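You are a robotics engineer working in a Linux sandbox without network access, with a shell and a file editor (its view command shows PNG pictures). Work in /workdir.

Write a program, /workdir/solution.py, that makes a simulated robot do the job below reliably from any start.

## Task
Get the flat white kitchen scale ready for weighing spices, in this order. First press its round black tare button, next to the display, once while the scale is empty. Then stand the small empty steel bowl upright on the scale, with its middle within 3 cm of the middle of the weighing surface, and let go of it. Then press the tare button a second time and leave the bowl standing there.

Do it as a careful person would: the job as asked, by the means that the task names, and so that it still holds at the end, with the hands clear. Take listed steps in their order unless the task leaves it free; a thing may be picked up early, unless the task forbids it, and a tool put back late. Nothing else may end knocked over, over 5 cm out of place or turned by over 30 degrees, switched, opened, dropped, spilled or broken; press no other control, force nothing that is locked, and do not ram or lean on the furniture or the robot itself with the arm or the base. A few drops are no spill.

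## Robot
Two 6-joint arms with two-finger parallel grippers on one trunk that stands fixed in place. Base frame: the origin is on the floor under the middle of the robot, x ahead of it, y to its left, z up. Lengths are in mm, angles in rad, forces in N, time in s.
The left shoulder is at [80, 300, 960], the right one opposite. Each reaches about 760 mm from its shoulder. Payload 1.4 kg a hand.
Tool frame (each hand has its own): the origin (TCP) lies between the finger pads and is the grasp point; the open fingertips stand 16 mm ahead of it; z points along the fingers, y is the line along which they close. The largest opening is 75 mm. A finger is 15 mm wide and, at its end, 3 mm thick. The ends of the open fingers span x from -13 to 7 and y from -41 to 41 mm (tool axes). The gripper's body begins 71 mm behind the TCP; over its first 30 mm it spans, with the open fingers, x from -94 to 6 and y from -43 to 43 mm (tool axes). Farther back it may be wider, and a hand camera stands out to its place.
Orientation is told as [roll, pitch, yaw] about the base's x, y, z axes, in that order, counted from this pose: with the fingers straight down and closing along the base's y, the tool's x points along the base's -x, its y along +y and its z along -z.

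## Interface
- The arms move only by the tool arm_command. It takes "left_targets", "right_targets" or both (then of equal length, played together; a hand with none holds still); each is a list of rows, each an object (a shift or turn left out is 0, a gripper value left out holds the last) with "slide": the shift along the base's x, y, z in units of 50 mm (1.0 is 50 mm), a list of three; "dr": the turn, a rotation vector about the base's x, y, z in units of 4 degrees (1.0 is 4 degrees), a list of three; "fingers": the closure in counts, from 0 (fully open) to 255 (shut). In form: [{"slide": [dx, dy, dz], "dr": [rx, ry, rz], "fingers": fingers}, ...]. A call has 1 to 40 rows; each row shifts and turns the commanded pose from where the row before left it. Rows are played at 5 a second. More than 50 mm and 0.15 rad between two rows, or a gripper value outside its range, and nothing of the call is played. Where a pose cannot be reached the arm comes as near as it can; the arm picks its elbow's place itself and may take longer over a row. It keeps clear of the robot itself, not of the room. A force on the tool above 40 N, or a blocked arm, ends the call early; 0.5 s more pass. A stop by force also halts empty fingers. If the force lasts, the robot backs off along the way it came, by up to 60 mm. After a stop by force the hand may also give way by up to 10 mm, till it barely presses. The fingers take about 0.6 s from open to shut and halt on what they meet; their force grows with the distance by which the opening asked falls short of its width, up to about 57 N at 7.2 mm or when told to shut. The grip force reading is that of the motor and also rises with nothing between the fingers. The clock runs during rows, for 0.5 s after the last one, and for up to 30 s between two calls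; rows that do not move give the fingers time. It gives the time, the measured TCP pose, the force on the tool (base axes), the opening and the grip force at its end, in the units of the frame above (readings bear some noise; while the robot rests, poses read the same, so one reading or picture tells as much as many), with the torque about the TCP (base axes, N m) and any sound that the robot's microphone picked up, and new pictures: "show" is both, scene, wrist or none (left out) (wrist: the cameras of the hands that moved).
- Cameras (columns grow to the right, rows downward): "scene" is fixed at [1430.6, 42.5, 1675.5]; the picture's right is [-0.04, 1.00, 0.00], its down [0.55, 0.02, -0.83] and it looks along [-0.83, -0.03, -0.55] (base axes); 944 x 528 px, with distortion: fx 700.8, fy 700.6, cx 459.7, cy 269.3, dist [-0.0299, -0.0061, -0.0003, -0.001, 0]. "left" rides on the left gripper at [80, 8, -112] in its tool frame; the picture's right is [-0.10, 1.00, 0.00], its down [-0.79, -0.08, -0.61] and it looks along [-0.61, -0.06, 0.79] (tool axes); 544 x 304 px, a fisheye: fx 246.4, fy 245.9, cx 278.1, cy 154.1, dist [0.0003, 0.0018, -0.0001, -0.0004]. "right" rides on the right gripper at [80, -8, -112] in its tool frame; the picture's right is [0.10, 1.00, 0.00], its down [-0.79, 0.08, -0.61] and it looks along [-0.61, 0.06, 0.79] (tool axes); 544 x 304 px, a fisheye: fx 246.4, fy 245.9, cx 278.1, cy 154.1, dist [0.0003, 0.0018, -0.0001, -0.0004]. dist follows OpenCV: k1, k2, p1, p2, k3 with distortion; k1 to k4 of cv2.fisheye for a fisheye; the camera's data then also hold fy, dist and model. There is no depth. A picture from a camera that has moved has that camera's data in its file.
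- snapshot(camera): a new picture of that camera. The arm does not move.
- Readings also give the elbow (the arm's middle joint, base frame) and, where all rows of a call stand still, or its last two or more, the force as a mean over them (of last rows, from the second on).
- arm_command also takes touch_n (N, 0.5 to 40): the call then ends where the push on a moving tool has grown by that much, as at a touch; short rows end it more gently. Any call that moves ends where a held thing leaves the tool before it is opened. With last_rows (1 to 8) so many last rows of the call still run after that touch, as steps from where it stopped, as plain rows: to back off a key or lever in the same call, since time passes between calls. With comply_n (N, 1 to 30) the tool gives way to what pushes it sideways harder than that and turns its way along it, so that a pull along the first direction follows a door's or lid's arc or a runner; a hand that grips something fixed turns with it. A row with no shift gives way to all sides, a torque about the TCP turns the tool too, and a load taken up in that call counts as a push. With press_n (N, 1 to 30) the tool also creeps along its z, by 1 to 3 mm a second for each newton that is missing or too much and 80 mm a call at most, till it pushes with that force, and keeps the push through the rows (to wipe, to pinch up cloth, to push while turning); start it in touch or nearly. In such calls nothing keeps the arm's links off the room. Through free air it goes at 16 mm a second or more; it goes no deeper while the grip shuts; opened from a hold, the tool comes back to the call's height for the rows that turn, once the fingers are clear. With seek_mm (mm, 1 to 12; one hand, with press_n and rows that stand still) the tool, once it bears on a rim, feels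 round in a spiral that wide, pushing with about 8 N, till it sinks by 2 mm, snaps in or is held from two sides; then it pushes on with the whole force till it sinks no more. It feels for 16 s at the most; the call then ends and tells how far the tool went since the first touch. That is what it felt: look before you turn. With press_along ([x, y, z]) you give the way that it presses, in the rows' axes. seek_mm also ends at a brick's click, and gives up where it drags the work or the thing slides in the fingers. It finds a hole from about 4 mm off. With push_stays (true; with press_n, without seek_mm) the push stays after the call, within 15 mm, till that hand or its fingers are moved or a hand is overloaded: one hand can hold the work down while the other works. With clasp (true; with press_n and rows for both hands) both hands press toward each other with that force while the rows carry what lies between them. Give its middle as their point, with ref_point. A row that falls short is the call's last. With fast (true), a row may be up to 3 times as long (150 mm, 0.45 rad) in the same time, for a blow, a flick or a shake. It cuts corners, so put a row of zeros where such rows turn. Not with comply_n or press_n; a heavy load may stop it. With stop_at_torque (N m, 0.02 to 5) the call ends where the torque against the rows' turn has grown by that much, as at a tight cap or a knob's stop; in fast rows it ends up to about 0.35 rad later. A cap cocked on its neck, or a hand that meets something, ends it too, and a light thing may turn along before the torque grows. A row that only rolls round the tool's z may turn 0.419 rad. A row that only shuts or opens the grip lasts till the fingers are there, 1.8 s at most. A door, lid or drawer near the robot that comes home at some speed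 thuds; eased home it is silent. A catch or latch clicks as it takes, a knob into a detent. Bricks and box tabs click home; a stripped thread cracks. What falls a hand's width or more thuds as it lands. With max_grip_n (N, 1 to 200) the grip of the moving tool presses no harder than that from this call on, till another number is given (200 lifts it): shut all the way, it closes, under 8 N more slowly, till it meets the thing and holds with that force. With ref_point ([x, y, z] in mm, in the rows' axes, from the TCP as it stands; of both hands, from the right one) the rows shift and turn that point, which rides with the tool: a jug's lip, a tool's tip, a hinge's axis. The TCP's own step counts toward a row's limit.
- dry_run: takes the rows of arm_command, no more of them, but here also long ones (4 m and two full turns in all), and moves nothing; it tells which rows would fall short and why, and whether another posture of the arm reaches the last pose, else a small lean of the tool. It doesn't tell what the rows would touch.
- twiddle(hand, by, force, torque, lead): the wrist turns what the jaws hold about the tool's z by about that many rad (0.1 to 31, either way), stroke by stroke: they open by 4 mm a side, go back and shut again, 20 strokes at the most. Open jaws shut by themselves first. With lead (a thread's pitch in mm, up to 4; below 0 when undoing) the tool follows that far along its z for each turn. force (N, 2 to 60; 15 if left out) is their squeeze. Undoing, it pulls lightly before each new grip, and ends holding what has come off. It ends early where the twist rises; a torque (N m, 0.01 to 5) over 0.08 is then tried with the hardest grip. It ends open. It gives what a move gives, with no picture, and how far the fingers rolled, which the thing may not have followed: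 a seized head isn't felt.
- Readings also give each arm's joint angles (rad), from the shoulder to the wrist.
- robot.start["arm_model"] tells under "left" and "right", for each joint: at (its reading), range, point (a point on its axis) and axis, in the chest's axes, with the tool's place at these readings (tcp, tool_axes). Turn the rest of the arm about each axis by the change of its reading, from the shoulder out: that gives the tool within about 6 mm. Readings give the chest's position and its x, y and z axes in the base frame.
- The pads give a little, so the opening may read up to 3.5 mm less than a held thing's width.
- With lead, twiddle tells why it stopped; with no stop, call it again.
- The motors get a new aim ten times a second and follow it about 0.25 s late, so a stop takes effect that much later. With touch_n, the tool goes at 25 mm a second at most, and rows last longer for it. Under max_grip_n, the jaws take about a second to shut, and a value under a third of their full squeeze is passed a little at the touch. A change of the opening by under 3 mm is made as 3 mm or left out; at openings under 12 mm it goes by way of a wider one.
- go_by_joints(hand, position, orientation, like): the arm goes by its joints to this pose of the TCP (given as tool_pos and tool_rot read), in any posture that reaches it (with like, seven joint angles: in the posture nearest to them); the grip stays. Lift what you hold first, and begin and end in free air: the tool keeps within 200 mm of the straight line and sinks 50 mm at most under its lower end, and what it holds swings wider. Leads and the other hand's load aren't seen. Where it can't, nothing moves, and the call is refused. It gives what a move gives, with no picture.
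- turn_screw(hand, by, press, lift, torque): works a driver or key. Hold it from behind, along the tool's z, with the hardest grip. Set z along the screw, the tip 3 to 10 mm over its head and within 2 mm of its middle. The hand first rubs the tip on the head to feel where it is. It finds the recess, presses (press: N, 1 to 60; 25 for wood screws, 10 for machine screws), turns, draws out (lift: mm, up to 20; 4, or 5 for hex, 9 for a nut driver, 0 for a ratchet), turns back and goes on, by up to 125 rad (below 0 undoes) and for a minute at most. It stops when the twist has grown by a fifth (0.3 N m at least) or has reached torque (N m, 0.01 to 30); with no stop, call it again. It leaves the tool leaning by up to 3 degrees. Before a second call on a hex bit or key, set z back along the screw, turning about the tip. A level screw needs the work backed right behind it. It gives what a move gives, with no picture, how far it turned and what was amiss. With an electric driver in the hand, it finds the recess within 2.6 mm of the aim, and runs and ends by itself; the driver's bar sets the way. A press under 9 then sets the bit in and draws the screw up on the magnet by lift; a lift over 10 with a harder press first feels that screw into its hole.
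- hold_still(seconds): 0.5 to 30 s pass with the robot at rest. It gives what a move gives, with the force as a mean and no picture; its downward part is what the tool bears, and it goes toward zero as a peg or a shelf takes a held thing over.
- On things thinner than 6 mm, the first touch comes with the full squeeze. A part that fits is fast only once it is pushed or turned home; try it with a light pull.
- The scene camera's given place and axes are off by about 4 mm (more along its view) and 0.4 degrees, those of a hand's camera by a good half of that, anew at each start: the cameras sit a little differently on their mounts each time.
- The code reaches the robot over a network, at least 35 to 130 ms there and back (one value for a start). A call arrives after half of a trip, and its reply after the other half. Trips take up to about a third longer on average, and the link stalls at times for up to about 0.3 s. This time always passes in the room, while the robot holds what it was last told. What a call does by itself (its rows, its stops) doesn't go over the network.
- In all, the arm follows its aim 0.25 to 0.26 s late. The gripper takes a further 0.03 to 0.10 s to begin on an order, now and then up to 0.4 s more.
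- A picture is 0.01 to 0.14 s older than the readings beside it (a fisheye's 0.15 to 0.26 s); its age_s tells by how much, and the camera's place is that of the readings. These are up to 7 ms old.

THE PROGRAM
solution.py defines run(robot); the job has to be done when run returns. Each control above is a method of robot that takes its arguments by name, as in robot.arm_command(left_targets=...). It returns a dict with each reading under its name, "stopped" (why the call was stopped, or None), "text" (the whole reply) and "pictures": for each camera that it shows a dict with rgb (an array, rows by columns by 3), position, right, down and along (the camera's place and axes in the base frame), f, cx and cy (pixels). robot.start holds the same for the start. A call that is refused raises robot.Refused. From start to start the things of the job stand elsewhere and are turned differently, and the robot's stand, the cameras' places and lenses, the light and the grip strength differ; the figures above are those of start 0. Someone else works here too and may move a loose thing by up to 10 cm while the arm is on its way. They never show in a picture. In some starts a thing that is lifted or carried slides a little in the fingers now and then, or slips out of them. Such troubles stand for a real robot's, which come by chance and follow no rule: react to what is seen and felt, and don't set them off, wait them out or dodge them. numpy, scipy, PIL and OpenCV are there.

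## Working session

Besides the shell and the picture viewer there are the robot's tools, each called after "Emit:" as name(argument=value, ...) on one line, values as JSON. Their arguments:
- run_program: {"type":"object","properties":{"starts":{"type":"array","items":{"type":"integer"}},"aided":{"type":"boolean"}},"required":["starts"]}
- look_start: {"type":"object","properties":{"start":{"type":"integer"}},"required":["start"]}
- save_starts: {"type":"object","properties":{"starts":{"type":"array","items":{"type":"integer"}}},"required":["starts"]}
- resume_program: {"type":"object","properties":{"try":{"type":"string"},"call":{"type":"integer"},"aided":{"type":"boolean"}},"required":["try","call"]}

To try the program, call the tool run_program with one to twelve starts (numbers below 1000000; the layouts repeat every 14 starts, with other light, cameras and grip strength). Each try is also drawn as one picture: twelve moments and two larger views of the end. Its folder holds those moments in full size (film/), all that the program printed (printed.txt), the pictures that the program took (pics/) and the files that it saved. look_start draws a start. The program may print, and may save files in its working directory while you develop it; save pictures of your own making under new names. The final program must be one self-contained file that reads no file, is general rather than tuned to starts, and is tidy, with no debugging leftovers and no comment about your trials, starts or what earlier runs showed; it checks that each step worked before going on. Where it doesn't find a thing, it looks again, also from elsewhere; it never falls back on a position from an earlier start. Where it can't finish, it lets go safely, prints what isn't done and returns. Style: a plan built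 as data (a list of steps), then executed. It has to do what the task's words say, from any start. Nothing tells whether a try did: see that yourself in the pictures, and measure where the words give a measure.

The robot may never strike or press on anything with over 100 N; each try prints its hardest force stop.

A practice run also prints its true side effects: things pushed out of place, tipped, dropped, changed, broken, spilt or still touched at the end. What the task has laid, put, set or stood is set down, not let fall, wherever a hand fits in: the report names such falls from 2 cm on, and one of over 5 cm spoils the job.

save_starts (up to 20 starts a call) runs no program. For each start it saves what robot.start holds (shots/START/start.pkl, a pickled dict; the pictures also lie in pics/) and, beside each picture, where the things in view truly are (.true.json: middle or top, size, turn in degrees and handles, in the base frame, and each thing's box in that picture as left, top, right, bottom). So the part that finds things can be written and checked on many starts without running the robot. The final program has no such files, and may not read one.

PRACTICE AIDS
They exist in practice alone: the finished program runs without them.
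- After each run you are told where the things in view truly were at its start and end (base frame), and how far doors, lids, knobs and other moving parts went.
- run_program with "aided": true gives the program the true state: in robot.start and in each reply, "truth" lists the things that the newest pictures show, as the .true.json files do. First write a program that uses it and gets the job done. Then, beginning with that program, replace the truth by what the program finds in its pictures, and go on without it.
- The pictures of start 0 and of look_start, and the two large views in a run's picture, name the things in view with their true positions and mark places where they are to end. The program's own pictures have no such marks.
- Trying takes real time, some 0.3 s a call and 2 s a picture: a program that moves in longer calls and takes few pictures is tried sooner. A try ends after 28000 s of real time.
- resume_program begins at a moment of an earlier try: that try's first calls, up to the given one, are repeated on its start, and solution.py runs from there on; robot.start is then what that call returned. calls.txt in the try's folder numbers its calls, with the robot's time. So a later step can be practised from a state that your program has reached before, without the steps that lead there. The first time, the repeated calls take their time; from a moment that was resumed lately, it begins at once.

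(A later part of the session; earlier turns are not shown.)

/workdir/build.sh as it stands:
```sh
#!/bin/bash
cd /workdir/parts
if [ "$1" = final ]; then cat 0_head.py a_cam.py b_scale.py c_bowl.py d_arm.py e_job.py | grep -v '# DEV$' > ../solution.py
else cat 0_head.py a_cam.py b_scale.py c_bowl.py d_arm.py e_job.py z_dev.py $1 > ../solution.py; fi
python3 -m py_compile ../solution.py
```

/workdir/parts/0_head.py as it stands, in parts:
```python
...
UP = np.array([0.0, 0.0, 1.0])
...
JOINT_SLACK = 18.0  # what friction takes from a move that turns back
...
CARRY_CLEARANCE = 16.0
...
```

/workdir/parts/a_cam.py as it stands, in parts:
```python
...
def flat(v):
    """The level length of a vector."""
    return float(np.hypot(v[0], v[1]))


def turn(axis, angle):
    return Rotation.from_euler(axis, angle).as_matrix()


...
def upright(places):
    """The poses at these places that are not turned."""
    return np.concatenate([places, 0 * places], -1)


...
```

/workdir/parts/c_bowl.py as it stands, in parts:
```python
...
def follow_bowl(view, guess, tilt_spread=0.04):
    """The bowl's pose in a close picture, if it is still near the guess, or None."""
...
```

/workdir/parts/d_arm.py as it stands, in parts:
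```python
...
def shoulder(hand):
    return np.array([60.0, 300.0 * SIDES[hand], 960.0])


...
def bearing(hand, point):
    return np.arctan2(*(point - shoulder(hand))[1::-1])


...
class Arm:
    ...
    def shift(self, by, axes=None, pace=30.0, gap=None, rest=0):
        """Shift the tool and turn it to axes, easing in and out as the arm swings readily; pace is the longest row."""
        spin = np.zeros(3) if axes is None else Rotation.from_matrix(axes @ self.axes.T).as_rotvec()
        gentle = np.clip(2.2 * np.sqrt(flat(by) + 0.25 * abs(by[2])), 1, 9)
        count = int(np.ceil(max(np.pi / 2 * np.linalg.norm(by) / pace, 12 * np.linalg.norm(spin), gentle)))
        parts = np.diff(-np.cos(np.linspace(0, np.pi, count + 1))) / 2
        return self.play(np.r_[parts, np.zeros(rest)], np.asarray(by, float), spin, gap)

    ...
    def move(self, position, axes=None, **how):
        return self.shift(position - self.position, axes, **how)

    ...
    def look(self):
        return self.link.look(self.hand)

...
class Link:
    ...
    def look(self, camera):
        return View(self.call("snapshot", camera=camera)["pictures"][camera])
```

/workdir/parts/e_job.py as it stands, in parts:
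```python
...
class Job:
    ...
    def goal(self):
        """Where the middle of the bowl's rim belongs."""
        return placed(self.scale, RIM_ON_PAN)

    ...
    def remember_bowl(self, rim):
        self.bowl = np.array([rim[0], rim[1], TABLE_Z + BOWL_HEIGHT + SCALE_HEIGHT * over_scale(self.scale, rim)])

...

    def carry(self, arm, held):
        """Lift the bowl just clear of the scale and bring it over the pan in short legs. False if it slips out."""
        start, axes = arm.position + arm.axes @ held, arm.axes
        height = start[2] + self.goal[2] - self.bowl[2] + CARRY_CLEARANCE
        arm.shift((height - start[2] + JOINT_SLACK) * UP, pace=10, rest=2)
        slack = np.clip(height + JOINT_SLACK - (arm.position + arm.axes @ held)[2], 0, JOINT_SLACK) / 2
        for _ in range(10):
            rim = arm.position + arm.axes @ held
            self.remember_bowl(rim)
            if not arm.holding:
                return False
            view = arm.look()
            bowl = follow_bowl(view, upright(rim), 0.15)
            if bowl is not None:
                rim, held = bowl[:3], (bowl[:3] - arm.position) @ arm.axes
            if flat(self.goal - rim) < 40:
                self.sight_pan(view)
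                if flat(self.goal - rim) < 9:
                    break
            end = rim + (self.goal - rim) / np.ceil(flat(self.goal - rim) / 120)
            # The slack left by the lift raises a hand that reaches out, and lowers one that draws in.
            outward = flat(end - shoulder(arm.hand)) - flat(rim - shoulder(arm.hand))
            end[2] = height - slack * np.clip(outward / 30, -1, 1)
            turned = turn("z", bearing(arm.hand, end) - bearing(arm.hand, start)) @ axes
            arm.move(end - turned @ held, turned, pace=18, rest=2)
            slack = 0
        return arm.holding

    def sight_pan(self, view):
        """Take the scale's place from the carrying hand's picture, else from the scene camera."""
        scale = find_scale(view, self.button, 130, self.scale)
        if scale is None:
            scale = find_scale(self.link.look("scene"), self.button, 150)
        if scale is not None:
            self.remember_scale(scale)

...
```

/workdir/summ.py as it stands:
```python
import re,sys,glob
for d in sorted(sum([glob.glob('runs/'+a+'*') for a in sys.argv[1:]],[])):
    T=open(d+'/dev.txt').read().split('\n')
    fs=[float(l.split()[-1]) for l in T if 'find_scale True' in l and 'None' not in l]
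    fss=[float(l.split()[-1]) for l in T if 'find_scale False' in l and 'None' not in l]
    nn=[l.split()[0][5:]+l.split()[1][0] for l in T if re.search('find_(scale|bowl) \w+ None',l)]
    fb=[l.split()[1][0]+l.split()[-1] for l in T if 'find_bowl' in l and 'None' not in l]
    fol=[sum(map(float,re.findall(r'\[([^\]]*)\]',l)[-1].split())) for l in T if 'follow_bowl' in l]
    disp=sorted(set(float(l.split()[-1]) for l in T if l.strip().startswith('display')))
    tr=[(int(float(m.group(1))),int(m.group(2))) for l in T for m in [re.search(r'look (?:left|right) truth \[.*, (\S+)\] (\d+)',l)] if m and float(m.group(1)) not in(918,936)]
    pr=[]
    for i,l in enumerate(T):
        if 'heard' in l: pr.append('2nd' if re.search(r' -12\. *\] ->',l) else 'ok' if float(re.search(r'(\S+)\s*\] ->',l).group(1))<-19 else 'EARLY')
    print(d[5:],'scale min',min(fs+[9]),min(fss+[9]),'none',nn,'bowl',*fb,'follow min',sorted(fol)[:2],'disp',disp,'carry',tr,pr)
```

```bash
cd /workdir && for s in 42 46 50 51 52 53 54 55 56 57 60 61; do echo "== $s: $(grep -A200 dropped runs/024_start$s/dev.txt | sed '/STEP/q' | grep -E 'look|tilt|None|offset' | sed -E 's/^[0-9]+ look (.)[a-z]* truth \[([0-9.-]+), ([0-9.-]+), ([0-9]+).0\] ([0-9]+).*/\1\4\/\5/; s/ +/ /g' | tr '\n' ' ')"; done; grep -A120 dropped runs/024_start54/dev.txt | cut -c1-140
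```

```text
== 42: r918/0 r918/0  tilt right -1 40.0 r918/0 r918/0 r918/0 r918/0 r964/3 r943/3 r953/4 s936/0  offset [-5.1 -1. 0.1] 
== 46: r918/0  tilt right 1 51.0 r918/0 r918/0 r918/0 r918/0 r918/0 r959/7 r952/9 r956/9 s936/0  offset [7.3 7.2 0.1] 
== 50: l918/0  find_bowl True None 1.85 s918/0 l918/0  tilt left 1 45.0 l918/0 l918/0 l918/0  tilt left -1 45.0 l918/0 l918/0 l918/0 l918/0 l952/2 l953/6 l952/5 l950/4 s936/0  offset [-0.1 -4.7 0. ] 
== 51: l927/34 l927/34  tilt left -1 48.0 l927/34 l927/34 l927/34 l927/34 l927/34 l968/21 l960/23 l959/23 s936/0  find_scale False None 1.3 r936/0  offset [ 12.8 -18.6 -0. ] r936/0  tilt right 1 42.0 r936/0 r936/0 r936/0 r936/0 r970/7 r954/7 s936/0  offset [2.1 0.9 0. ] 
== 52: r926/28  tilt right -1 38.0 r926/28 r926/28 r926/28 r926/28 r926/28 r966/19 r959/20 r949/20 s936/0  offset [11.4 7.7 -0.1] 
== 53: l926/28 l926/28  tilt left -1 48.0 l926/28 l926/28 l926/28 l926/28 l926/28 l958/26 l951/26 l961/27 l958/26 l959/26 l948/24 s936/0  offset [ 2.3 0.6 -0. ] 
== 54: l927/50  find_bowl True None 1.85 s927/50  find_bowl False None 1.85 l927/50 l927/50  tilt left 1 41.0 l927/50 l927/50 l927/50 l928/47 l928/44 l928/44 l928/44  tilt left -1 41.0 l928/44 l928/44 l928/44 l928/44 l971/12 l965/13 l969/14 l962/13 s936/0  offset [-7.7 -5.8 -0.1] 
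== 55: r927/34  find_bowl True None 1.85 s927/34 l927/34  tilt left -1 49.0 l927/34 l927/34 l927/34 l927/34 l973/16 l963/18 l956/18 l946/16 s936/0  offset [-1.6 -5.5 -0. ] 
== 56: r936/0 r936/0  tilt right 1 36.0 r936/0 r936/0 r936/0 r936/0 r964/2 r951/2 r953/3 s936/0  offset [-0.7 -1.1 -0. ] 
== 57: l918/0  tilt left 1 44.0 l918/0 l918/0 l918/0 l918/0 l952/1 l956/4 l957/4 s936/0  offset [ 4.6 -1.1 0. ] 
== 60: r918/0  tilt right 1 48.0 r918/0 r918/0 r918/0 r918/0 r967/3 r942/3 r955/4 s936/0  offset [ 1.7 3.1 -0. ] 
== 61: r918/0  tilt right 1 38.0 r918/0 r918/0 r918/0  tilt right 1 44.0 r918/0 r918/0 r918/0 r918/0 r963/9 r945/9 r953/10 s936/0  offset [-0. 10.1 0. ] 
   dropped 3
56 97.7 l [  8.7 -96.5 -32.7] -> [600.1, 54.2, 955.8] gap 0.0  
57 99.1 l [ 1.5 -0.9  6. ] -> [602.0, 52.5, 961.4] gap 0.0  
58 100.3 l [0. 0. 0.] -> [602.0, 52.5, 961.5] gap 36.0  
59 102.4 l [ 0.  0. 30.] -> [601.6, 52.2, 991.7] gap 36.0  
60 104.8 l [-21.4  12.9  35. ] -> [583.2, 62.1, 1015.6] gap 36.0  
61 107.6 l [-40.1  -9.8  15.6] -> [542.7, 53.4, 1032.4] gap 0.0  
62 look left truth [586.0, 137.0, 927.0] 50 
   find_bowl True None 1.85
63 114.0 l [-355.7  496.1    7.6] -> [185.0, 549.3, 1044.4] gap 0.0  
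64 look scene truth [586.0, 137.0, 927.0] 50 
   find_bowl False None 1.85
65 119.9 l [ 249.5 -422.2  -19.1] -> [432.9, 130.9, 1028.4] gap 0.0  
66 look left truth [586.0, 137.0, 927.0] 50 
   find_bowl True [613.7 151.4 912.6  -0.7   0.   -0. ] 2.07
67 123.9 l [137.6  32.1 -13.5] -> [569.4, 157.4, 1016.7] gap 0.0  
68 look left truth [586.0, 137.0, 927.0] 50 
   find_bowl True [594.9 149.7 929.3  -0.7   0.   -0. ] 1.87
   tilt left 1 41.0
69 127.6 l [ -1.1  21.6 -48.5] -> [570.7, 181.1, 959.1] gap 42.3  
70 look left truth [586.0, 137.0, 927.0] 50 
   follow_bowl [597.5 147.6 931. ] [ 2.6 -2.2  1.7] [-37.5  -0.2] [43.8 79.4]
71 130.7 l [ 24.3 -11.  -29.8] -> [591.8, 173.3, 936.4] gap 42.3  
72 look left truth [586.0, 137.0, 927.0] 50 
   follow_bowl [601.4 143.4 935.6] [ 3.9 -4.2  4.7] [-38.5   1. ] [54.2 63.9]
73 133.7 l [  7.1  -7.4 -14.8] -> [597.5, 165.1, 922.1] gap 42.3  
74 look left truth [586.0, 137.0, 927.0] 50 
   follow_bowl [599.3 144.9 934.1] [-2.1  1.6 -1.5] [-38.8  -0.1] [43.8 75. ]
75 136.2 l [ -0.7   2.4 -14.1] -> [602.4, 165.3, 915.5] gap 42.3  
76 look left truth [586.0, 137.0, 928.0] 47 
   follow_bowl [592.8 153.6 933.6] [-6.5  8.7 -0.6] [-38.   1.] [50.  73.7]
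77 139.2 l [-12.1  10.9  -8. ] -> [601.7, 168.4, 912.6] gap 42.3  
78 look left truth [585.0, 137.0, 928.0] 44 
   follow_bowl [595.7 151.6 930.8] [ 2.9 -2.  -2.8] [-39.4   1.6] [45.8 83.3]
79 142.1 l [-8.5  5.8 -7.9] -> [598.3, 171.3, 912.5] gap 42.3  
80 look left truth [585.0, 137.0, 928.0] 44 
   follow_bowl [596.4 152.6 930.5] [ 0.7  0.9 -0.2] [-40.2   2. ] [54.2 84.2]
81 144.8 l [-10.   -0.7  74.6] -> [570.3, 179.3, 954.3] gap 42.3  
82 147.2 l [ 0.   0.  65.7] -> [570.6, 180.0, 1033.2] gap 42.3  
83 150.1 l [-15.2 -19.1 -17.6] -> [555.7, 162.9, 1016.0] gap 0.0  
84 look left truth [585.0, 137.0, 928.0] 44 
   find_bowl True [581.7 151.6 934.6  -0.7  -0.   -0. ] 2.06
   tilt left -1 41.0
85 153.9 l [-18.  -30.4  -4.1] -> [538.9, 132.3, 1002.4] gap 42.3  
86 look left truth [585.0, 137.0, 928.0] 44 
   follow_bowl [587.2 153.1 932. ] [ 5.5  1.5 -2.6] [-42.6   1.1] [70.8 85.3]
87 156.9 l [ 28.5  -4.7 -31.9] -> [564.0, 125.8, 980.8] gap 42.3  
88 look left truth [585.0, 137.0, 928.0] 44 
   follow_bowl [587.4 155.4 933.2] [0.1 2.3 1.2] [-43.2   1.1] [81.2 88.2]
89 159.8 l [  3.6   4.1 -19.4] -> [569.2, 130.4, 963.1] gap 42.3  
90 look left truth [585.0, 137.0, 928.0] 44 
   follow_bowl [588.  155.1 933.8] [ 0.7 -0.3  0.6] [-43.   1.] [85.4 91.2]
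91 162.2 l [ -1.   -0.8 -16.9] -> [568.7, 130.6, 948.3] gap 42.3  
92 look left truth [585.0, 137.0, 928.0] 44 
   follow_bowl [586.4 156.2 933.7] [-1.6  1.  -0.1] [-42.6   1.6] [75.  97.1]
93 163.9 l [0. 0. 0.] -> [568.6, 130.1, 947.9] gap 3.1  
94 166.7 l [ 0.  0. 52.] -> [566.8, 131.2, 985.8] gap 3.1  
95 look left truth [592.0, 155.0, 971.0] 12 
   follow_bowl [585.1 159.6 978.7] [0.9 2.2 7.3] [ 0.3 -0.7] [52.1 30.6]
96 169.8 l [  0.8 -64.   -9.8] -> [565.3, 70.6, 980.2] gap 3.1  
97 look left truth [594.0, 93.0, 965.0] 13 
   follow_bowl [601.3  96.6 964.5] [15.7  1.9 -1.3] [-3.3 -0.6] [50.  61.1]
98 172.8 l [-12.  -67.6   3. ] -> [555.0, 2.6, 985.4] gap 3.1  
99 look left truth [586.0, 19.0, 969.0] 14 
   follow_bowl [589.7  25.3 976.4] [-4.1  0.9  6.3] [-3.2  0.9] [43.8 81.6]
   find_scale True [597.3  13.3 910.6   0.9   2.    2.4] 1.42
100 176.0 l [ 7.3  5.4 -8.6] -> [560.9, 3.2, 978.7] gap 3.1  
101 look left truth [591.0, 18.0, 962.0] 13 
   follow_bowl [596.9  25.1 968.3] [ 1.5 -0.9 -1.3] [ 0.2 -6.5] [68.8 80.6]
   find_scale True [599.2  15.4 910.6   1.    1.7   3.6] 1.42
102 178.2 l [-1.1  0.5 -4. ] -> [560.1, 4.0, 969.9] gap 3.1  
103 179.7 l [-1.1  0.5 -4. ] -> [559.0, 4.6, 961.6] gap 3.1  
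104 181.1 l [-1.1  0.5 -4. ] -> [559.4, 4.2, 957.2] gap 3.1  
105 182.5 l [-1.1  0.5 -4. ] -> [559.9, 4.3, 957.1] gap 3.1  
106 183.9 l [-1.1  0.5 -4. ] -> [560.0, 3.9, 957.0] gap 3.1  
107 185.4 l [-1.1  0.5 -4. ] -> [560.6, 4.1, 956.4] gap 3.1  
108 186.8 l [ 1.6 -0.7  6. ] -> [557.9, 5.9, 956.5] gap 3.1  
109 188.0 l [0. 0. 0.] -> [557.9, 6.2, 956.5] gap 36.4  
110 190.1 l [ 0.  0. 30.] -> [558.9, 6.6, 994.1] gap 36.4  
111 192.5 l [-22.9  10.1  35. ] -> [540.4, 16.9, 1019.3] gap 36.4  
112 198.2 l [-353.4  532.6   20.7] -> [184.0, 549.3, 1045.5] gap 36.4  
113 look scene truth [591.0, 20.0, 936.0] 0 
   find_scale False [591.9   6.4 914.    0.    0.2   0.6] 1.58
   find_bowl False [584.3  18.5 950.9  -0.    0.   -0. ] 2.62
   offset [-7.7 -5.8 -0.1]
   STEP press tare with the bowl on the scale
114 204.2 r [434.4 460.7 -14.6] -> [620.9, -91.9, 1024.5] gap 0.0  
115 look right truth [591.0, 20.0, 936.0] 0 
   fingers [-0.4 -0.5 -0.4 -0.5]
116 look right truth [591.0, 20.0, 936.0] 0 
   find_scale True [605.4  10.5 927.3   3.5   0.7  -1.5] 1.92
   display 41.0
   aim [ 29.4  12.  -85.6]
117 207.6 r [ 29.4  12.  -36.1] -> [651.3, -79.0, 990.7] gap 0.0  
118 look right truth [591.0, 20.0, 936.0] 0 
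   find_scale True [605.1   8.5 926.9   3.6   0.3  -1.3] 1.88
   display 41.0
   aim [ -1.1  -2.8 -52.1]
119 210.2 r [ -1.1  -2.8 -17.7] -> [648.9, -80.8, 955.4] gap 0.0  
120 look right truth [591.0, 20.0, 936.0] 0 
   find_scale True [606.    6.  928.5   3.8   0.3  -1.5] 1.97
   display 41.5
   aim [  2.4  -3.4 -15.2]
121 212.6 r [ 2.4 -3.4  0. ] -> [652.4, -82.4, 956.9] gap 0.0  
122 look right truth [591.0, 20.0, 936.0] 0 
   find_scale True [607.2   4.  928.6   3.8   0.2  -1.7] 1.93
   display 41.5
   aim [ -0.5  -4.1 -16.8]
123 215.0 r [-0.5 -4.1  0. ] -> [652.7, -88.2, 957.4] gap 0.0  
124 look right truth [591.0, 20.0, 936.0] 0 
   find_scale True [606.7   4.3 928.9   3.9   0.2  -1.5] 1.91
   display 41.0
   aim [ -1.2   2.1 -17. ]
125 look scene truth [591.0, 20.0, 936.0] 0 
   find_bowl False None 1.85
126 217.6 r [ -7.1  -0.1 -38. ] -> [650.1, -87.2, 937.5] gap 0.0  ['heard: click']
127 219.2 r [ 8.7  3.2 31. ] -> [652.9, -85.1, 965.4] gap 0.0  
128 222.1 r [ 0.  0. 60.] -> [652.0, -86.1, 1023.7] gap 0.0  
129 look right truth [591.0, 20.0, 936.0] 0 
   find_scale True [606.7   9.9 927.6   3.2   0.4  -1.4] 1.88
   display 29.0
```

```bash
cd /workdir && grep -A42 dropped runs/024_start50/dev.txt | cut -c1-140; grep -A42 dropped runs/024_start61/dev.txt | cut -c1-140
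```

```text
   dropped 20
36 66.1 l [ 33.1 -36.8 -39.5] -> [489.9, 41.8, 964.3] gap 0.0  
37 67.5 l [ 1.4 -1.1  6. ] -> [493.4, 39.3, 972.2] gap 0.0  
38 69.1 l [0. 0. 0.] -> [493.7, 39.8, 972.4] gap 36.0  
39 71.1 l [ 0.  0. 30.] -> [494.2, 38.3, 997.6] gap 36.0  
40 73.5 l [-19.9  15.2  35. ] -> [475.2, 51.1, 1027.1] gap 36.0  
41 76.3 l [-23.7 -21.5   8.7] -> [450.7, 30.9, 1047.5] gap 0.0  
42 look left truth [440.0, 52.0, 918.0] 0 
   find_bowl True None 1.85
43 82.4 l [-263.7  518.6   -7.5] -> [186.7, 546.6, 1036.3] gap 0.0  
44 look scene truth [440.0, 52.0, 918.0] 0 
   find_bowl False [444.6  56.  937.    0.   -0.    0. ] 2.32
45 88.4 l [ 241.4 -480.2  -12.5] -> [428.5, 70.7, 1028.0] gap 0.0  
46 look left truth [440.0, 52.0, 918.0] 0 
   find_bowl True [440.2  45.  934.   -0.   -0.    0. ] 2.07
   tilt left 1 45.0
47 92.0 l [ -1.7  19.9 -36. ] -> [426.5, 87.8, 986.1] gap 41.8  
48 look left truth [492.0, 87.0, 918.0] 0 
   follow_bowl [444.5  45.  940.6] [ 4.3 -0.   6.7] [ 0.4 -0.5] [33.3 25. ]
49 93.0 l [0. 0. 0.] -> [426.4, 87.7, 986.0] gap 41.8  
50 95.0 l [ 0.  0. 34.] -> [425.9, 88.1, 1015.5] gap 41.8  
51 97.8 l [ -1.9 -32.2   8.3] -> [423.7, 56.3, 1033.7] gap 0.0  
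52 look left truth [492.0, 87.0, 918.0] 0 
   find_bowl True [493.4  81.9 933.8   0.    0.   -0. ] 2.17
53 101.6 l [ 46.6  37.2 -13.2] -> [468.8, 91.8, 1019.2] gap 0.0  
54 look left truth [492.0, 87.0, 918.0] 0 
   find_bowl True [490.3  86.3 939.    0.    0.   -0. ] 1.92
   tilt left -1 45.0
55 105.3 l [-25.5 -17.8 -22.2] -> [445.5, 75.6, 992.9] gap 41.8  
56 look left truth [492.0, 87.0, 918.0] 0 
   follow_bowl [487.8  84.8 942.2] [-2.4 -1.5  3.1] [-1.6 -0.5] [66.7 91.2]
57 108.2 l [ 17.8 -14.1 -31.8] -> [461.5, 63.1, 968.1] gap 41.8  
58 look left truth [492.0, 87.0, 918.0] 0 
   follow_bowl [489.2  84.2 939.5] [ 1.4 -0.7 -2.7] [-0.7  0.5] [87.5 94.4]
59 110.8 l [  3.2  -2.3 -19.6] -> [465.8, 59.5, 950.6] gap 41.8  
60 look left truth [492.0, 87.0, 918.0] 0 
   follow_bowl [489.3  84.3 938.6] [ 0.1  0.1 -0.9] [-0.7  0.4] [77.1 97.2]
61 113.1 l [ -1.    1.4 -19. ] -> [465.2, 60.3, 931.2] gap 41.8  
62 look left truth [492.0, 87.0, 918.0] 0 
   follow_bowl [490.2  84.6 938.2] [ 0.9  0.3 -0.4] [-0.8  0.4] [72.9 95. ]
63 114.9 l [0. 0. 0.] -> [466.0, 60.5, 931.9] gap 5.0  
64 117.7 l [ 0.  0. 52.] -> [462.4, 63.2, 965.0] gap 5.0  
65 look left truth [485.0, 90.0, 952.0] 2 
   dropped 28
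40 74.1 r [  4.4 -14.7 -32.8] -> [562.9, 6.9, 958.0] gap 0.0  
41 75.5 r [1.4 1.1 6. ] -> [564.8, 7.9, 964.2] gap 0.0  
42 76.7 r [0. 0. 0.] -> [565.0, 7.7, 965.7] gap 36.0  
43 78.7 r [ 0.  0. 30.] -> [565.5, 7.5, 997.0] gap 36.0  
44 81.0 r [-20.1 -14.9  35. ] -> [547.7, -4.9, 1029.8] gap 36.0  
45 83.8 r [-43.4  10.6 -15.6] -> [502.0, 2.1, 1025.5] gap 0.0  
46 look right truth [524.0, 80.0, 918.0] 0 
   find_bowl True [520.2  70.1 930.7  -0.    0.    0. ] 2.69
   tilt right 1 38.0
47 87.8 r [-31.2  71.2 -36.8] -> [470.7, 73.0, 989.7] gap 41.8  
48 look right truth [488.0, 157.0, 918.0] 0 
   follow_bowl [516.2  79.4 930. ] [-4.1  9.2 -0.7] [0.  0.1] [ 4.2 20.6]
49 88.8 r [0. 0. 0.] -> [470.7, 73.0, 989.6] gap 41.8  
50 91.1 r [-10.1  -9.2  30.4] -> [462.4, 64.4, 1004.2] gap 41.8  
51 93.9 r [ 18.1 -26.2   9.6] -> [478.4, 38.3, 1022.7] gap 0.0  
52 look right truth [488.0, 157.0, 918.0] 0 
   find_bowl True [490.  147.6 927.7  -0.    0.    0. ] 2.62
53 97.6 r [-30.5  65.4 -10.1] -> [448.4, 99.8, 1017.7] gap 0.0  
54 look right truth [488.0, 157.0, 918.0] 0 
   find_bowl True [486.3 146.1 931.9  -0.    0.   -0. ] 2.79
   tilt right 1 44.0
55 101.4 r [-10.5  42.  -27.8] -> [437.6, 144.7, 992.5] gap 42.0  
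56 look right truth [488.0, 157.0, 918.0] 0 
   follow_bowl [488.8 146.2 932.6] [2.5 0.1 0.8] [-1.9  0.7] [87.5 97.1]
57 104.3 r [ 20.2  15.1 -36.8] -> [455.9, 161.5, 954.3] gap 42.0  
58 look right truth [488.0, 157.0, 918.0] 0 
   follow_bowl [490.8 146.2 933.7] [2.  0.  1.1] [-2.   0.7] [ 85.4 100. ]
59 106.8 r [  3.9  -1.7 -15.2] -> [460.3, 161.1, 943.4] gap 42.0  
60 look right truth [488.0, 157.0, 918.0] 0 
   follow_bowl [490.7 146.6 933.1] [-0.1  0.4 -0.6] [-2.   0.9] [ 85.4 100. ]
61 109.1 r [ -0.6  -0.9 -17.3] -> [459.4, 159.8, 925.6] gap 42.0  
62 look right truth [488.0, 157.0, 918.0] 0 
   follow_bowl [490.3 147.  933.6] [-0.4  0.4  0.5] [-1.5  1.1] [75.  97.5]
63 111.0 r [0. 0. 0.] -> [462.9, 159.9, 927.8] gap 5.0  
64 113.8 r [ 0.  0. 52.] -> [460.4, 157.1, 970.5] gap 5.0  
65 look right truth [484.0, 147.0, 963.0] 9 
   follow_bowl [484.1 135.3 977.9] [-3.9 -9.1  1.8] [ 4.5 -4.4] [75. 95.]
66 117.2 r [ 62.  -97.7  -6.7] -> [521.0, 61.5, 952.2] gap 5.0  
67 look right truth [542.0, 46.0, 945.0] 9 
   follow_bowl [540.9  35.8 959.9] [0.9 0.3 0.4] [ 4.3 -5.3] [58.3 90. ]
68 120.5 r [  63.1 -101.1    7.7] -> [583.6, -41.0, 958.5] gap 5.0  
69 look right truth [602.0, -63.0, 953.0] 10 
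```

```bash
cd /workdir && python3 - <<'EOF'
def between(p,a,b,new):
    s=open(p).read(); i=s.index(a); j=s.index(b,i); open(p,'w').write(s[:i]+new+s[j:])
between('parts/e_job.py','    def carry(self','    def sight_pan(','''    def carry(self, arm, held):
        """Lift the bowl just clear of the scale and bring it over the pan in short legs. False if it slips out.

        Friction leaves the hand sagging under its aim, less after reaching out than after drawing in.
        """
        start, axes = arm.position + arm.axes @ held, arm.axes
        height = start[2] + self.goal[2] - self.bowl[2] + CARRY_CLEARANCE
        arm.shift((height - start[2] + JOINT_SLACK) * UP, pace=10, rest=2)
        sag = np.clip(height + JOINT_SLACK - (arm.position + arm.axes @ held)[2], 0, JOINT_SLACK)
        for _ in range(10):
            rim = arm.position + arm.axes @ held
            self.remember_bowl(rim)
            if not arm.holding:
                return False
            view = arm.look()
            bowl = follow_bowl(view, upright(rim), 0.15)
            if bowl is not None:
                rim, held = bowl[:3], (bowl[:3] - arm.position) @ arm.axes
            if flat(self.goal - rim) < 40:
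                self.sight_pan(view)
                if flat(self.goal - rim) < 9:
                    break
            end = rim + (self.goal - rim) / np.ceil(flat(self.goal - rim) / 120)
            outward = flat(end - shoulder(arm.hand)) - flat(rim - shoulder(arm.hand))
            sag_before, sag = sag, np.interp(outward, [-10, 40], [JOINT_SLACK, JOINT_SLACK / 2])
            end[2] = height + sag - sag_before
            turned = turn("z", bearing(arm.hand, end) - bearing(arm.hand, start)) @ axes
            arm.move(end - turned @ held, turned, pace=18, rest=2)
        return arm.holding

''')
EOF
./build.sh
```

```text
(no output)
```

Emit:
run_program(starts=[56,58,59,62,63,64,65,66,67,68,70,75], aided=true)

```text
start 56: the program ran to its end; ended at 139 s after 78 calls; force stops 0; side effects: none; picture: runs/025_start56/film.png
truly, at the start (base frame, mm): kitchen scale tare button middle [655.0, -176.0, 919.0], slid to -0.0 (shut 0.0, open 2.0); small steel bowl middle [450.0, 122.0, 918.0], turned -20.0 degrees; kitchen scale pan top [600.0, -72.0, 918.0], turned 0.0 degrees; kitchen scale middle [600.0, -90.0, 909.0], turned 0.0 degrees; spoon middle [665.0, 150.0, 909.0], turned 86.0 degrees; small dough ball middle [698.0, 379.0, 914.0]
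truly, at the end (base frame, mm): kitchen scale tare button middle [655.0, -176.0, 919.0], slid to -0.0 (shut 0.0, open 2.0); small steel bowl middle [603.0, -69.0, 936.0], turned -39.0 degrees; kitchen scale pan top [600.0, -72.0, 918.0], turned 0.0 degrees
truly, parts that move: kitchen scale tare button slides from 0 (shut) to 2 (open) mm: -0 at the start, -0 to 2 on the way, -0 at the end; dial turns from 0 (shut) to 355 (open) degrees: 0 at the start, 0 to 0 on the way, 0 at the end
Done: the bowl stands on the tared scale.
clicks 2 grips 1 []

start 58: the program ran to its end; ended at 123 s after 70 calls; force stops 0; side effects: none; picture: runs/025_start58/film.png
truly, at the start (base frame, mm): kitchen scale tare button middle [655.0, -126.0, 919.0], slid to -0.0 (shut 0.0, open 2.0); small steel bowl middle [495.0, 159.0, 918.0], turned 126.0 degrees; kitchen scale pan top [600.0, -22.0, 918.0], turned 0.0 degrees; spoon middle [665.0, 200.0, 909.0], turned 86.0 degrees; kitchen scale middle [600.0, -40.0, 909.0], turned 0.0 degrees; small dough ball middle [698.0, 429.0, 914.0]
truly, at the end (base frame, mm): kitchen scale tare button middle [656.0, -126.0, 919.0], slid to -0.0 (shut 0.0, open 2.0); small steel bowl middle [597.0, -23.0, 936.0], turned 107.0 degrees; kitchen scale pan top [600.0, -22.0, 918.0], turned 1.0 degrees
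truly, parts that move: kitchen scale tare button slides from 0 (shut) to 2 (open) mm: -0 at the start, -0 to 1.4 on the way, -0 at the end; dial turns from 0 (shut) to 355 (open) degrees: 0 at the start, 0 to 0 on the way, 0 at the end
Done: the bowl stands on the tared scale.
clicks 2 grips 1 []

start 59: the program ran to its end; ended at 113 s after 65 calls; force stops 0; side effects: none; picture: runs/025_start59/film.png
truly, at the start (base frame, mm): kitchen scale tare button middle [655.0, -76.0, 919.0], slid to -0.0 (shut 0.0, open 2.0); small steel bowl middle [412.0, 208.0, 918.0], turned -94.0 degrees; kitchen scale pan top [600.0, 28.0, 918.0], turned 0.0 degrees; spoon middle [665.0, 250.0, 909.0], turned 86.0 degrees; kitchen scale middle [600.0, 10.0, 909.0], turned 0.0 degrees; small dough ball middle [698.0, 479.0, 914.0]
truly, at the end (base frame, mm): kitchen scale tare button middle [655.0, -76.0, 919.0], slid to -0.0 (shut 0.0, open 2.0); small steel bowl middle [600.0, 30.0, 936.0], turned -116.0 degrees; kitchen scale pan top [600.0, 28.0, 918.0], turned 0.0 degrees
truly, parts that move: kitchen scale tare button slides from 0 (shut) to 2 (open) mm: -0 at the start, -0 to 2 on the way, -0 at the end
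Done: the bowl stands on the tared scale.
clicks 2 grips 1 []

start 62: the program ran to its end; ended at 118 s after 68 calls; force stops 0; side effects: none; picture: runs/025_start62/film.png
truly, at the start (base frame, mm): kitchen scale tare button middle [655.0, -126.0, 919.0], slid to -0.0 (shut 0.0, open 2.0); small steel bowl middle [530.0, 319.0, 918.0], turned 85.0 degrees; kitchen scale pan top [600.0, -22.0, 918.0], turned 0.0 degrees; spoon middle [665.0, 200.0, 909.0], turned 86.0 degrees; kitchen scale middle [600.0, -40.0, 909.0], turned 0.0 degrees; small dough ball middle [698.0, 429.0, 914.0]; pastry brush middle [755.0, 220.0, 906.0], turned 94.0 degrees
truly, at the end (base frame, mm): kitchen scale tare button middle [655.0, -126.0, 919.0], slid to -0.0 (shut 0.0, open 2.0); small steel bowl middle [606.0, -27.0, 936.0], turned 47.0 degrees; kitchen scale pan top [600.0, -22.0, 918.0], turned 0.0 degrees
truly, parts that move: kitchen scale tare button slides from 0 (shut) to 2 (open) mm: -0 at the start, -0 to 2 on the way, -0 at the end; dial turns from 0 (shut) to 355 (open) degrees: 0 at the start, 0 to 0 on the way, 0 at the end
Done: the bowl stands on the tared scale.
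clicks 2 grips 1 []

start 63: the program ran to its end; ended at 125 s after 70 calls; force stops 0; side effects: none; picture: runs/025_start63/film.png
truly, at the start (base frame, mm): kitchen scale tare button middle [655.0, -176.0, 919.0], slid to -0.0 (shut 0.0, open 2.0); small steel bowl middle [534.0, 253.0, 918.0], turned -1.0 degrees; kitchen scale pan top [600.0, -72.0, 918.0], turned 0.0 degrees; kitchen scale middle [600.0, -90.0, 909.0], turned 0.0 degrees; spoon middle [665.0, 150.0, 909.0], turned 86.0 degrees; small dough ball middle [698.0, 379.0, 914.0]
truly, at the end (base frame, mm): kitchen scale tare button middle [655.0, -176.0, 919.0], slid to -0.0 (shut 0.0, open 2.0); small steel bowl middle [600.0, -76.0, 936.0], turned -44.0 degrees; kitchen scale pan top [600.0, -72.0, 918.0], turned 0.0 degrees
truly, parts that move: kitchen scale tare button slides from 0 (shut) to 2 (open) mm: -0 at the start, -0 to 2 on the way, -0 at the end; dial turns from 0 (shut) to 355 (open) degrees: 0 at the start, 0 to 0 on the way, 0 at the end
Done: the bowl stands on the tared scale.
clicks 2 grips 1 []

start 64: the program ran to its end; ended at 104 s after 60 calls; force stops 0; side effects: none; picture: runs/025_start64/film.png
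truly, at the start (base frame, mm): kitchen scale tare button middle [605.0, -176.0, 919.0], slid to -0.0 (shut 0.0, open 2.0); small steel bowl middle [414.0, 81.0, 918.0], turned -16.0 degrees; kitchen scale pan top [550.0, -72.0, 918.0], turned 0.0 degrees; spoon middle [615.0, 150.0, 909.0], turned 86.0 degrees; small dough ball middle [648.0, 379.0, 914.0]; pastry brush middle [705.0, 170.0, 906.0], turned 94.0 degrees
truly, at the end (base frame, mm): kitchen scale tare button middle [605.0, -176.0, 919.0], slid to -0.0 (shut 0.0, open 2.0); small steel bowl middle [551.0, -74.0, 936.0], turned -29.0 degrees; kitchen scale pan top [550.0, -72.0, 918.0], turned 0.0 degrees
truly, parts that move: kitchen scale tare button slides from 0 (shut) to 2 (open) mm: -0 at the start, -0 to 2 on the way, -0 at the end
Done: the bowl stands on the tared scale.
clicks 2 grips 1 []

start 65: the program ran to its end; ended at 124 s after 69 calls; force stops 0; side effects: none; picture: runs/025_start65/film.png
truly, at the start (base frame, mm): kitchen scale tare button middle [655.0, -126.0, 919.0], slid to -0.0 (shut 0.0, open 2.0); small steel bowl middle [547.0, 211.0, 918.0], turned 34.0 degrees; kitchen scale pan top [600.0, -22.0, 918.0], turned 0.0 degrees; spoon middle [665.0, 200.0, 909.0], turned 86.0 degrees; kitchen scale middle [600.0, -40.0, 909.0], turned 0.0 degrees; small dough ball middle [698.0, 429.0, 914.0]
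truly, at the end (base frame, mm): kitchen scale tare button middle [655.0, -126.0, 919.0], slid to -0.0 (shut 0.0, open 2.0); small steel bowl middle [598.0, -28.0, 936.0], turned 3.0 degrees; kitchen scale pan top [600.0, -22.0, 918.0], turned 0.0 degrees
truly, parts that move: kitchen scale tare button slides from 0 (shut) to 2 (open) mm: -0 at the start, -0 to 2 on the way, -0 at the end; dial turns from 0 (shut) to 355 (open) degrees: 0 at the start, 0 to 0 on the way, 0 at the end
Done: the bowl stands on the tared scale.
clicks 2 grips 1 []

start 66: the program ran to its end; ended at 119 s after 66 calls; force stops 0; side effects: none; picture: runs/025_start66/film.png
truly, at the start (base frame, mm): kitchen scale tare button middle [655.0, -176.0, 919.0], slid to -0.0 (shut 0.0, open 2.0); small steel bowl middle [437.0, 34.0, 918.0], turned -46.0 degrees; kitchen scale pan top [600.0, -72.0, 918.0], turned 0.0 degrees; kitchen scale middle [600.0, -90.0, 909.0], turned 0.0 degrees; spoon middle [665.0, 150.0, 909.0], turned 86.0 degrees; small dough ball middle [698.0, 379.0, 914.0]
truly, at the end (base frame, mm): kitchen scale tare button middle [655.0, -176.0, 919.0], slid to -0.0 (shut 0.0, open 2.0); small steel bowl middle [599.0, -73.0, 936.0], turned -52.0 degrees; kitchen scale pan top [600.0, -72.0, 918.0], turned 0.0 degrees
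truly, parts that move: kitchen scale tare button slides from 0 (shut) to 2 (open) mm: -0 at the start, -0 to 2 on the way, -0 at the end
Done: the bowl stands on the tared scale.
clicks 2 grips 1 []

start 67: the program ran to its end; ended at 118 s after 69 calls; force stops 0; side effects: none; picture: runs/025_start67/film.png
truly, at the start (base frame, mm): kitchen scale tare button middle [655.0, -126.0, 919.0], slid to -0.0 (shut 0.0, open 2.0); small steel bowl middle [393.0, 195.0, 918.0], turned 33.0 degrees; kitchen scale pan top [600.0, -22.0, 918.0], turned 0.0 degrees; spoon middle [665.0, 200.0, 909.0], turned 86.0 degrees; kitchen scale middle [600.0, -40.0, 909.0], turned 0.0 degrees; small dough ball middle [698.0, 429.0, 914.0]; pastry brush middle [755.0, 220.0, 906.0], turned 94.0 degrees
truly, at the end (base frame, mm): kitchen scale tare button middle [655.0, -126.0, 919.0], slid to -0.0 (shut 0.0, open 2.0); small steel bowl middle [597.0, -19.0, 936.0], turned 14.0 degrees; kitchen scale pan top [600.0, -22.0, 918.0], turned 0.0 degrees
truly, parts that move: kitchen scale tare button slides from 0 (shut) to 2 (open) mm: -0 at the start, -0 to 2 on the way, -0 at the end
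Done: the bowl stands on the tared scale.
clicks 2 grips 1 []

start 68: the program ran to its end; ended at 123 s after 67 calls; force stops 0; side effects: none; picture: runs/025_start68/film.png
truly, at the start (base frame, mm): kitchen scale tare button middle [655.0, -76.0, 919.0], slid to -0.0 (shut 0.0, open 2.0); small steel bowl middle [524.0, 255.0, 918.0], turned 56.0 degrees; kitchen scale pan top [600.0, 28.0, 918.0], turned 0.0 degrees; spoon middle [665.0, 250.0, 909.0], turned 86.0 degrees; kitchen scale middle [600.0, 10.0, 909.0], turned 0.0 degrees; small dough ball middle [698.0, 479.0, 914.0]
truly, at the end (base frame, mm): kitchen scale tare button middle [655.0, -76.0, 919.0], slid to -0.0 (shut 0.0, open 2.0); small steel bowl middle [594.0, 28.0, 936.0], turned 25.0 degrees; kitchen scale pan top [600.0, 28.0, 918.0], turned 0.0 degrees
truly, parts that move: kitchen scale tare button slides from 0 (shut) to 2 (open) mm: -0 at the start, -0 to 2 on the way, -0 at the end; dial turns from 0 (shut) to 355 (open) degrees: 0 at the start, 0 to 0 on the way, 0 at the end
Done: the bowl stands on the tared scale.
clicks 2 grips 1 []

start 70: the program ran to its end; ended at 123 s after 70 calls; force stops 0; side effects: none; picture: runs/025_start70/film.png
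truly, at the start (base frame, mm): kitchen scale tare button middle [655.0, -176.0, 919.0], slid to -0.0 (shut 0.0, open 2.0); small steel bowl middle [450.0, 122.0, 918.0], turned -20.0 degrees; kitchen scale pan top [600.0, -72.0, 918.0], turned 0.0 degrees; kitchen scale middle [600.0, -90.0, 909.0], turned 0.0 degrees; spoon middle [665.0, 150.0, 909.0], turned 86.0 degrees; small dough ball middle [698.0, 379.0, 914.0]
truly, at the end (base frame, mm): kitchen scale tare button middle [655.0, -176.0, 919.0], slid to -0.0 (shut 0.0, open 2.0); small steel bowl middle [598.0, -74.0, 936.0], turned -33.0 degrees; kitchen scale pan top [600.0, -72.0, 918.0], turned 0.0 degrees
truly, parts that move: kitchen scale tare button slides from 0 (shut) to 2 (open) mm: -0 at the start, -0 to 2 on the way, -0 at the end
Done: the bowl stands on the tared scale.
clicks 2 grips 1 []

start 75: the program ran to its end; ended at 124 s after 71 calls; force stops 0; side effects: none; picture: runs/025_start75/film.png
truly, at the start (base frame, mm): kitchen scale tare button middle [655.0, -176.0, 919.0], slid to -0.0 (shut 0.0, open 2.0); small steel bowl middle [507.0, 151.0, 918.0], turned -146.0 degrees; kitchen scale pan top [600.0, -72.0, 918.0], turned 0.0 degrees; kitchen scale middle [600.0, -90.0, 909.0], turned 0.0 degrees; spoon middle [665.0, 150.0, 909.0], turned 86.0 degrees; small dough ball middle [698.0, 379.0, 914.0]
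truly, at the end (base frame, mm): kitchen scale tare button middle [655.0, -176.0, 919.0], slid to -0.0 (shut 0.0, open 2.0); small steel bowl middle [603.0, -76.0, 936.0], turned -162.0 degrees; kitchen scale pan top [600.0, -72.0, 918.0], turned 0.0 degrees
truly, parts that move: kitchen scale tare button slides from 0 (shut) to 2 (open) mm: -0 at the start, -0 to 2 on the way, -0 at the end; dial turns from 0 (shut) to 355 (open) degrees: 0 at the start, 0 to 0 on the way, 0 at the end
Done: the bowl stands on the tared scale.
clicks 2 grips 1 []
```

```bash
cd /workdir && python3 summ.py 025 2>&1 | tail -40; cat build.sh; wc -l parts/*.py
```

```text
/workdir/summ.py:6: SyntaxWarning: invalid escape sequence '\w'
  nn=[l.split()[0][5:]+l.split()[1][0] for l in T if re.search('find_(scale|bowl) \w+ None',l)]
025_start56 scale min 1.62 1.83 none [] bowl F2.64 T2.69 T2.45 T2.56 F2.42 F2.24 F2.4 follow min [32.4, 127.1] disp [29.0, 29.5, 40.5, 41.0, 41.5] carry [(964, 3), (954, 3), (954, 4), (960, 6)] ['ok', 'ok']
025_start58 scale min 1.3 1.72 none [] bowl F2.72 T2.4 F2.68 F2.03 F2.62 follow min [147.1, 151.2] disp [29.0, 40.5, 41.0, 41.5] carry [(955, 4), (955, 6), (957, 5), (956, 4)] ['ok', 'ok']
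025_start59 scale min 1.27 1.83 none [] bowl F2.45 T2.34 F2.3 F2.18 F2.3 follow min [138.3, 140.8] disp [29.0, 41.0, 41.5] carry [(958, 3), (952, 5), (955, 5), (954, 5)] ['ok', 'ok']
025_start62 scale min 1.12 1.63 none ['bowlF'] bowl F2.73 T2.27 F2.42 F2.38 follow min [132.1, 148.7] disp [29.0, 29.5, 41.0, 41.5] carry [(954, 2), (956, 5), (953, 9), (953, 9), (957, 8)] ['ok', 'ok']
025_start63 scale min 1.5 1.64 none ['bowlF'] bowl F2.65 T2.49 F2.56 F2.56 follow min [129.2, 130.4] disp [29.0, 29.5, 41.0, 41.5] carry [(957, 5), (955, 7), (954, 8), (952, 7)] ['ok', 'ok']
025_start64 scale min 1.12 1.78 none [] bowl F2.44 T2.35 F2.38 F2.4 F2.37 follow min [147.1, 147.2] disp [29.0, 29.5, 41.0, 41.5] carry [(956, 3), (954, 5), (955, 5), (954, 5)] ['ok', 'ok']
025_start65 scale min 1.21 1.55 none ['scaleF'] bowl F2.43 T2.52 T2.65 F2.24 F2.44 follow min [156.7, 159.2] disp [29.0, 29.5, 40.5, 41.0, 41.5] carry [(953, 5), (953, 8), (956, 8), (952, 7)] ['ok', 'ok']
025_start66 scale min 1.44 1.87 none [] bowl F2.29 T2.19 F2.58 F2.6 F2.57 follow min [127.5, 130.8] disp [29.0, 29.5, 41.0, 41.5] carry [(954, 2), (954, 5), (950, 5), (952, 4)] ['ok', 'ok']
025_start67 scale min 1.64 1.65 none ['bowlF'] bowl F2.54 T2.42 F2.64 F2.65 follow min [138.8, 145.8] disp [29.0, 29.5, 41.0, 48.5] carry [(961, 6), (955, 7), (959, 8), (956, 7)] ['ok', 'ok']
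025_start68 scale min 1.26 1.81 none [] bowl F2.5 T2.4 F2.63 F2.63 F2.65 follow min [147.1, 148.3] disp [29.0, 29.5, 40.5, 41.0, 41.5] carry [(954, 4), (950, 7), (954, 7), (957, 6)] ['ok', 'ok']
025_start70 scale min 1.65 1.51 none ['bowlF'] bowl F2.62 T2.62 F2.6 F2.57 follow min [167.1, 172.4] disp [29.0, 29.5, 41.0, 41.5] carry [(959, 5), (951, 5), (962, 8), (954, 7), (949, 6)] ['ok', 'ok']
025_start75 scale min 1.68 1.89 none ['bowlF'] bowl F2.68 T2.75 F2.47 F2.51 follow min [139.2, 155.8] disp [29.0, 40.5, 41.0, 41.5] carry [(959, 5), (951, 6), (955, 7), (958, 8)] ['ok', 'ok']
#!/bin/bash
cd /workdir/parts
if [ "$1" = final ]; then cat 0_head.py a_cam.py b_scale.py c_bowl.py d_arm.py e_job.py | grep -v '# DEV$' > ../solution.py
else cat 0_head.py a_cam.py b_scale.py c_bowl.py d_arm.py e_job.py z_dev.py $1 > ../solution.py; fi
python3 -m py_compile ../solution.py
   54 parts/0_head.py
  146 parts/a_cam.py
   99 parts/b_scale.py
  119 parts/c_bowl.py
  193 parts/d_arm.py
  333 parts/e_job.py
   28 parts/x_drop.py
    8 parts/x_look.py
   43 parts/x_press.py
   28 parts/z_dev.py
 1051 total
```

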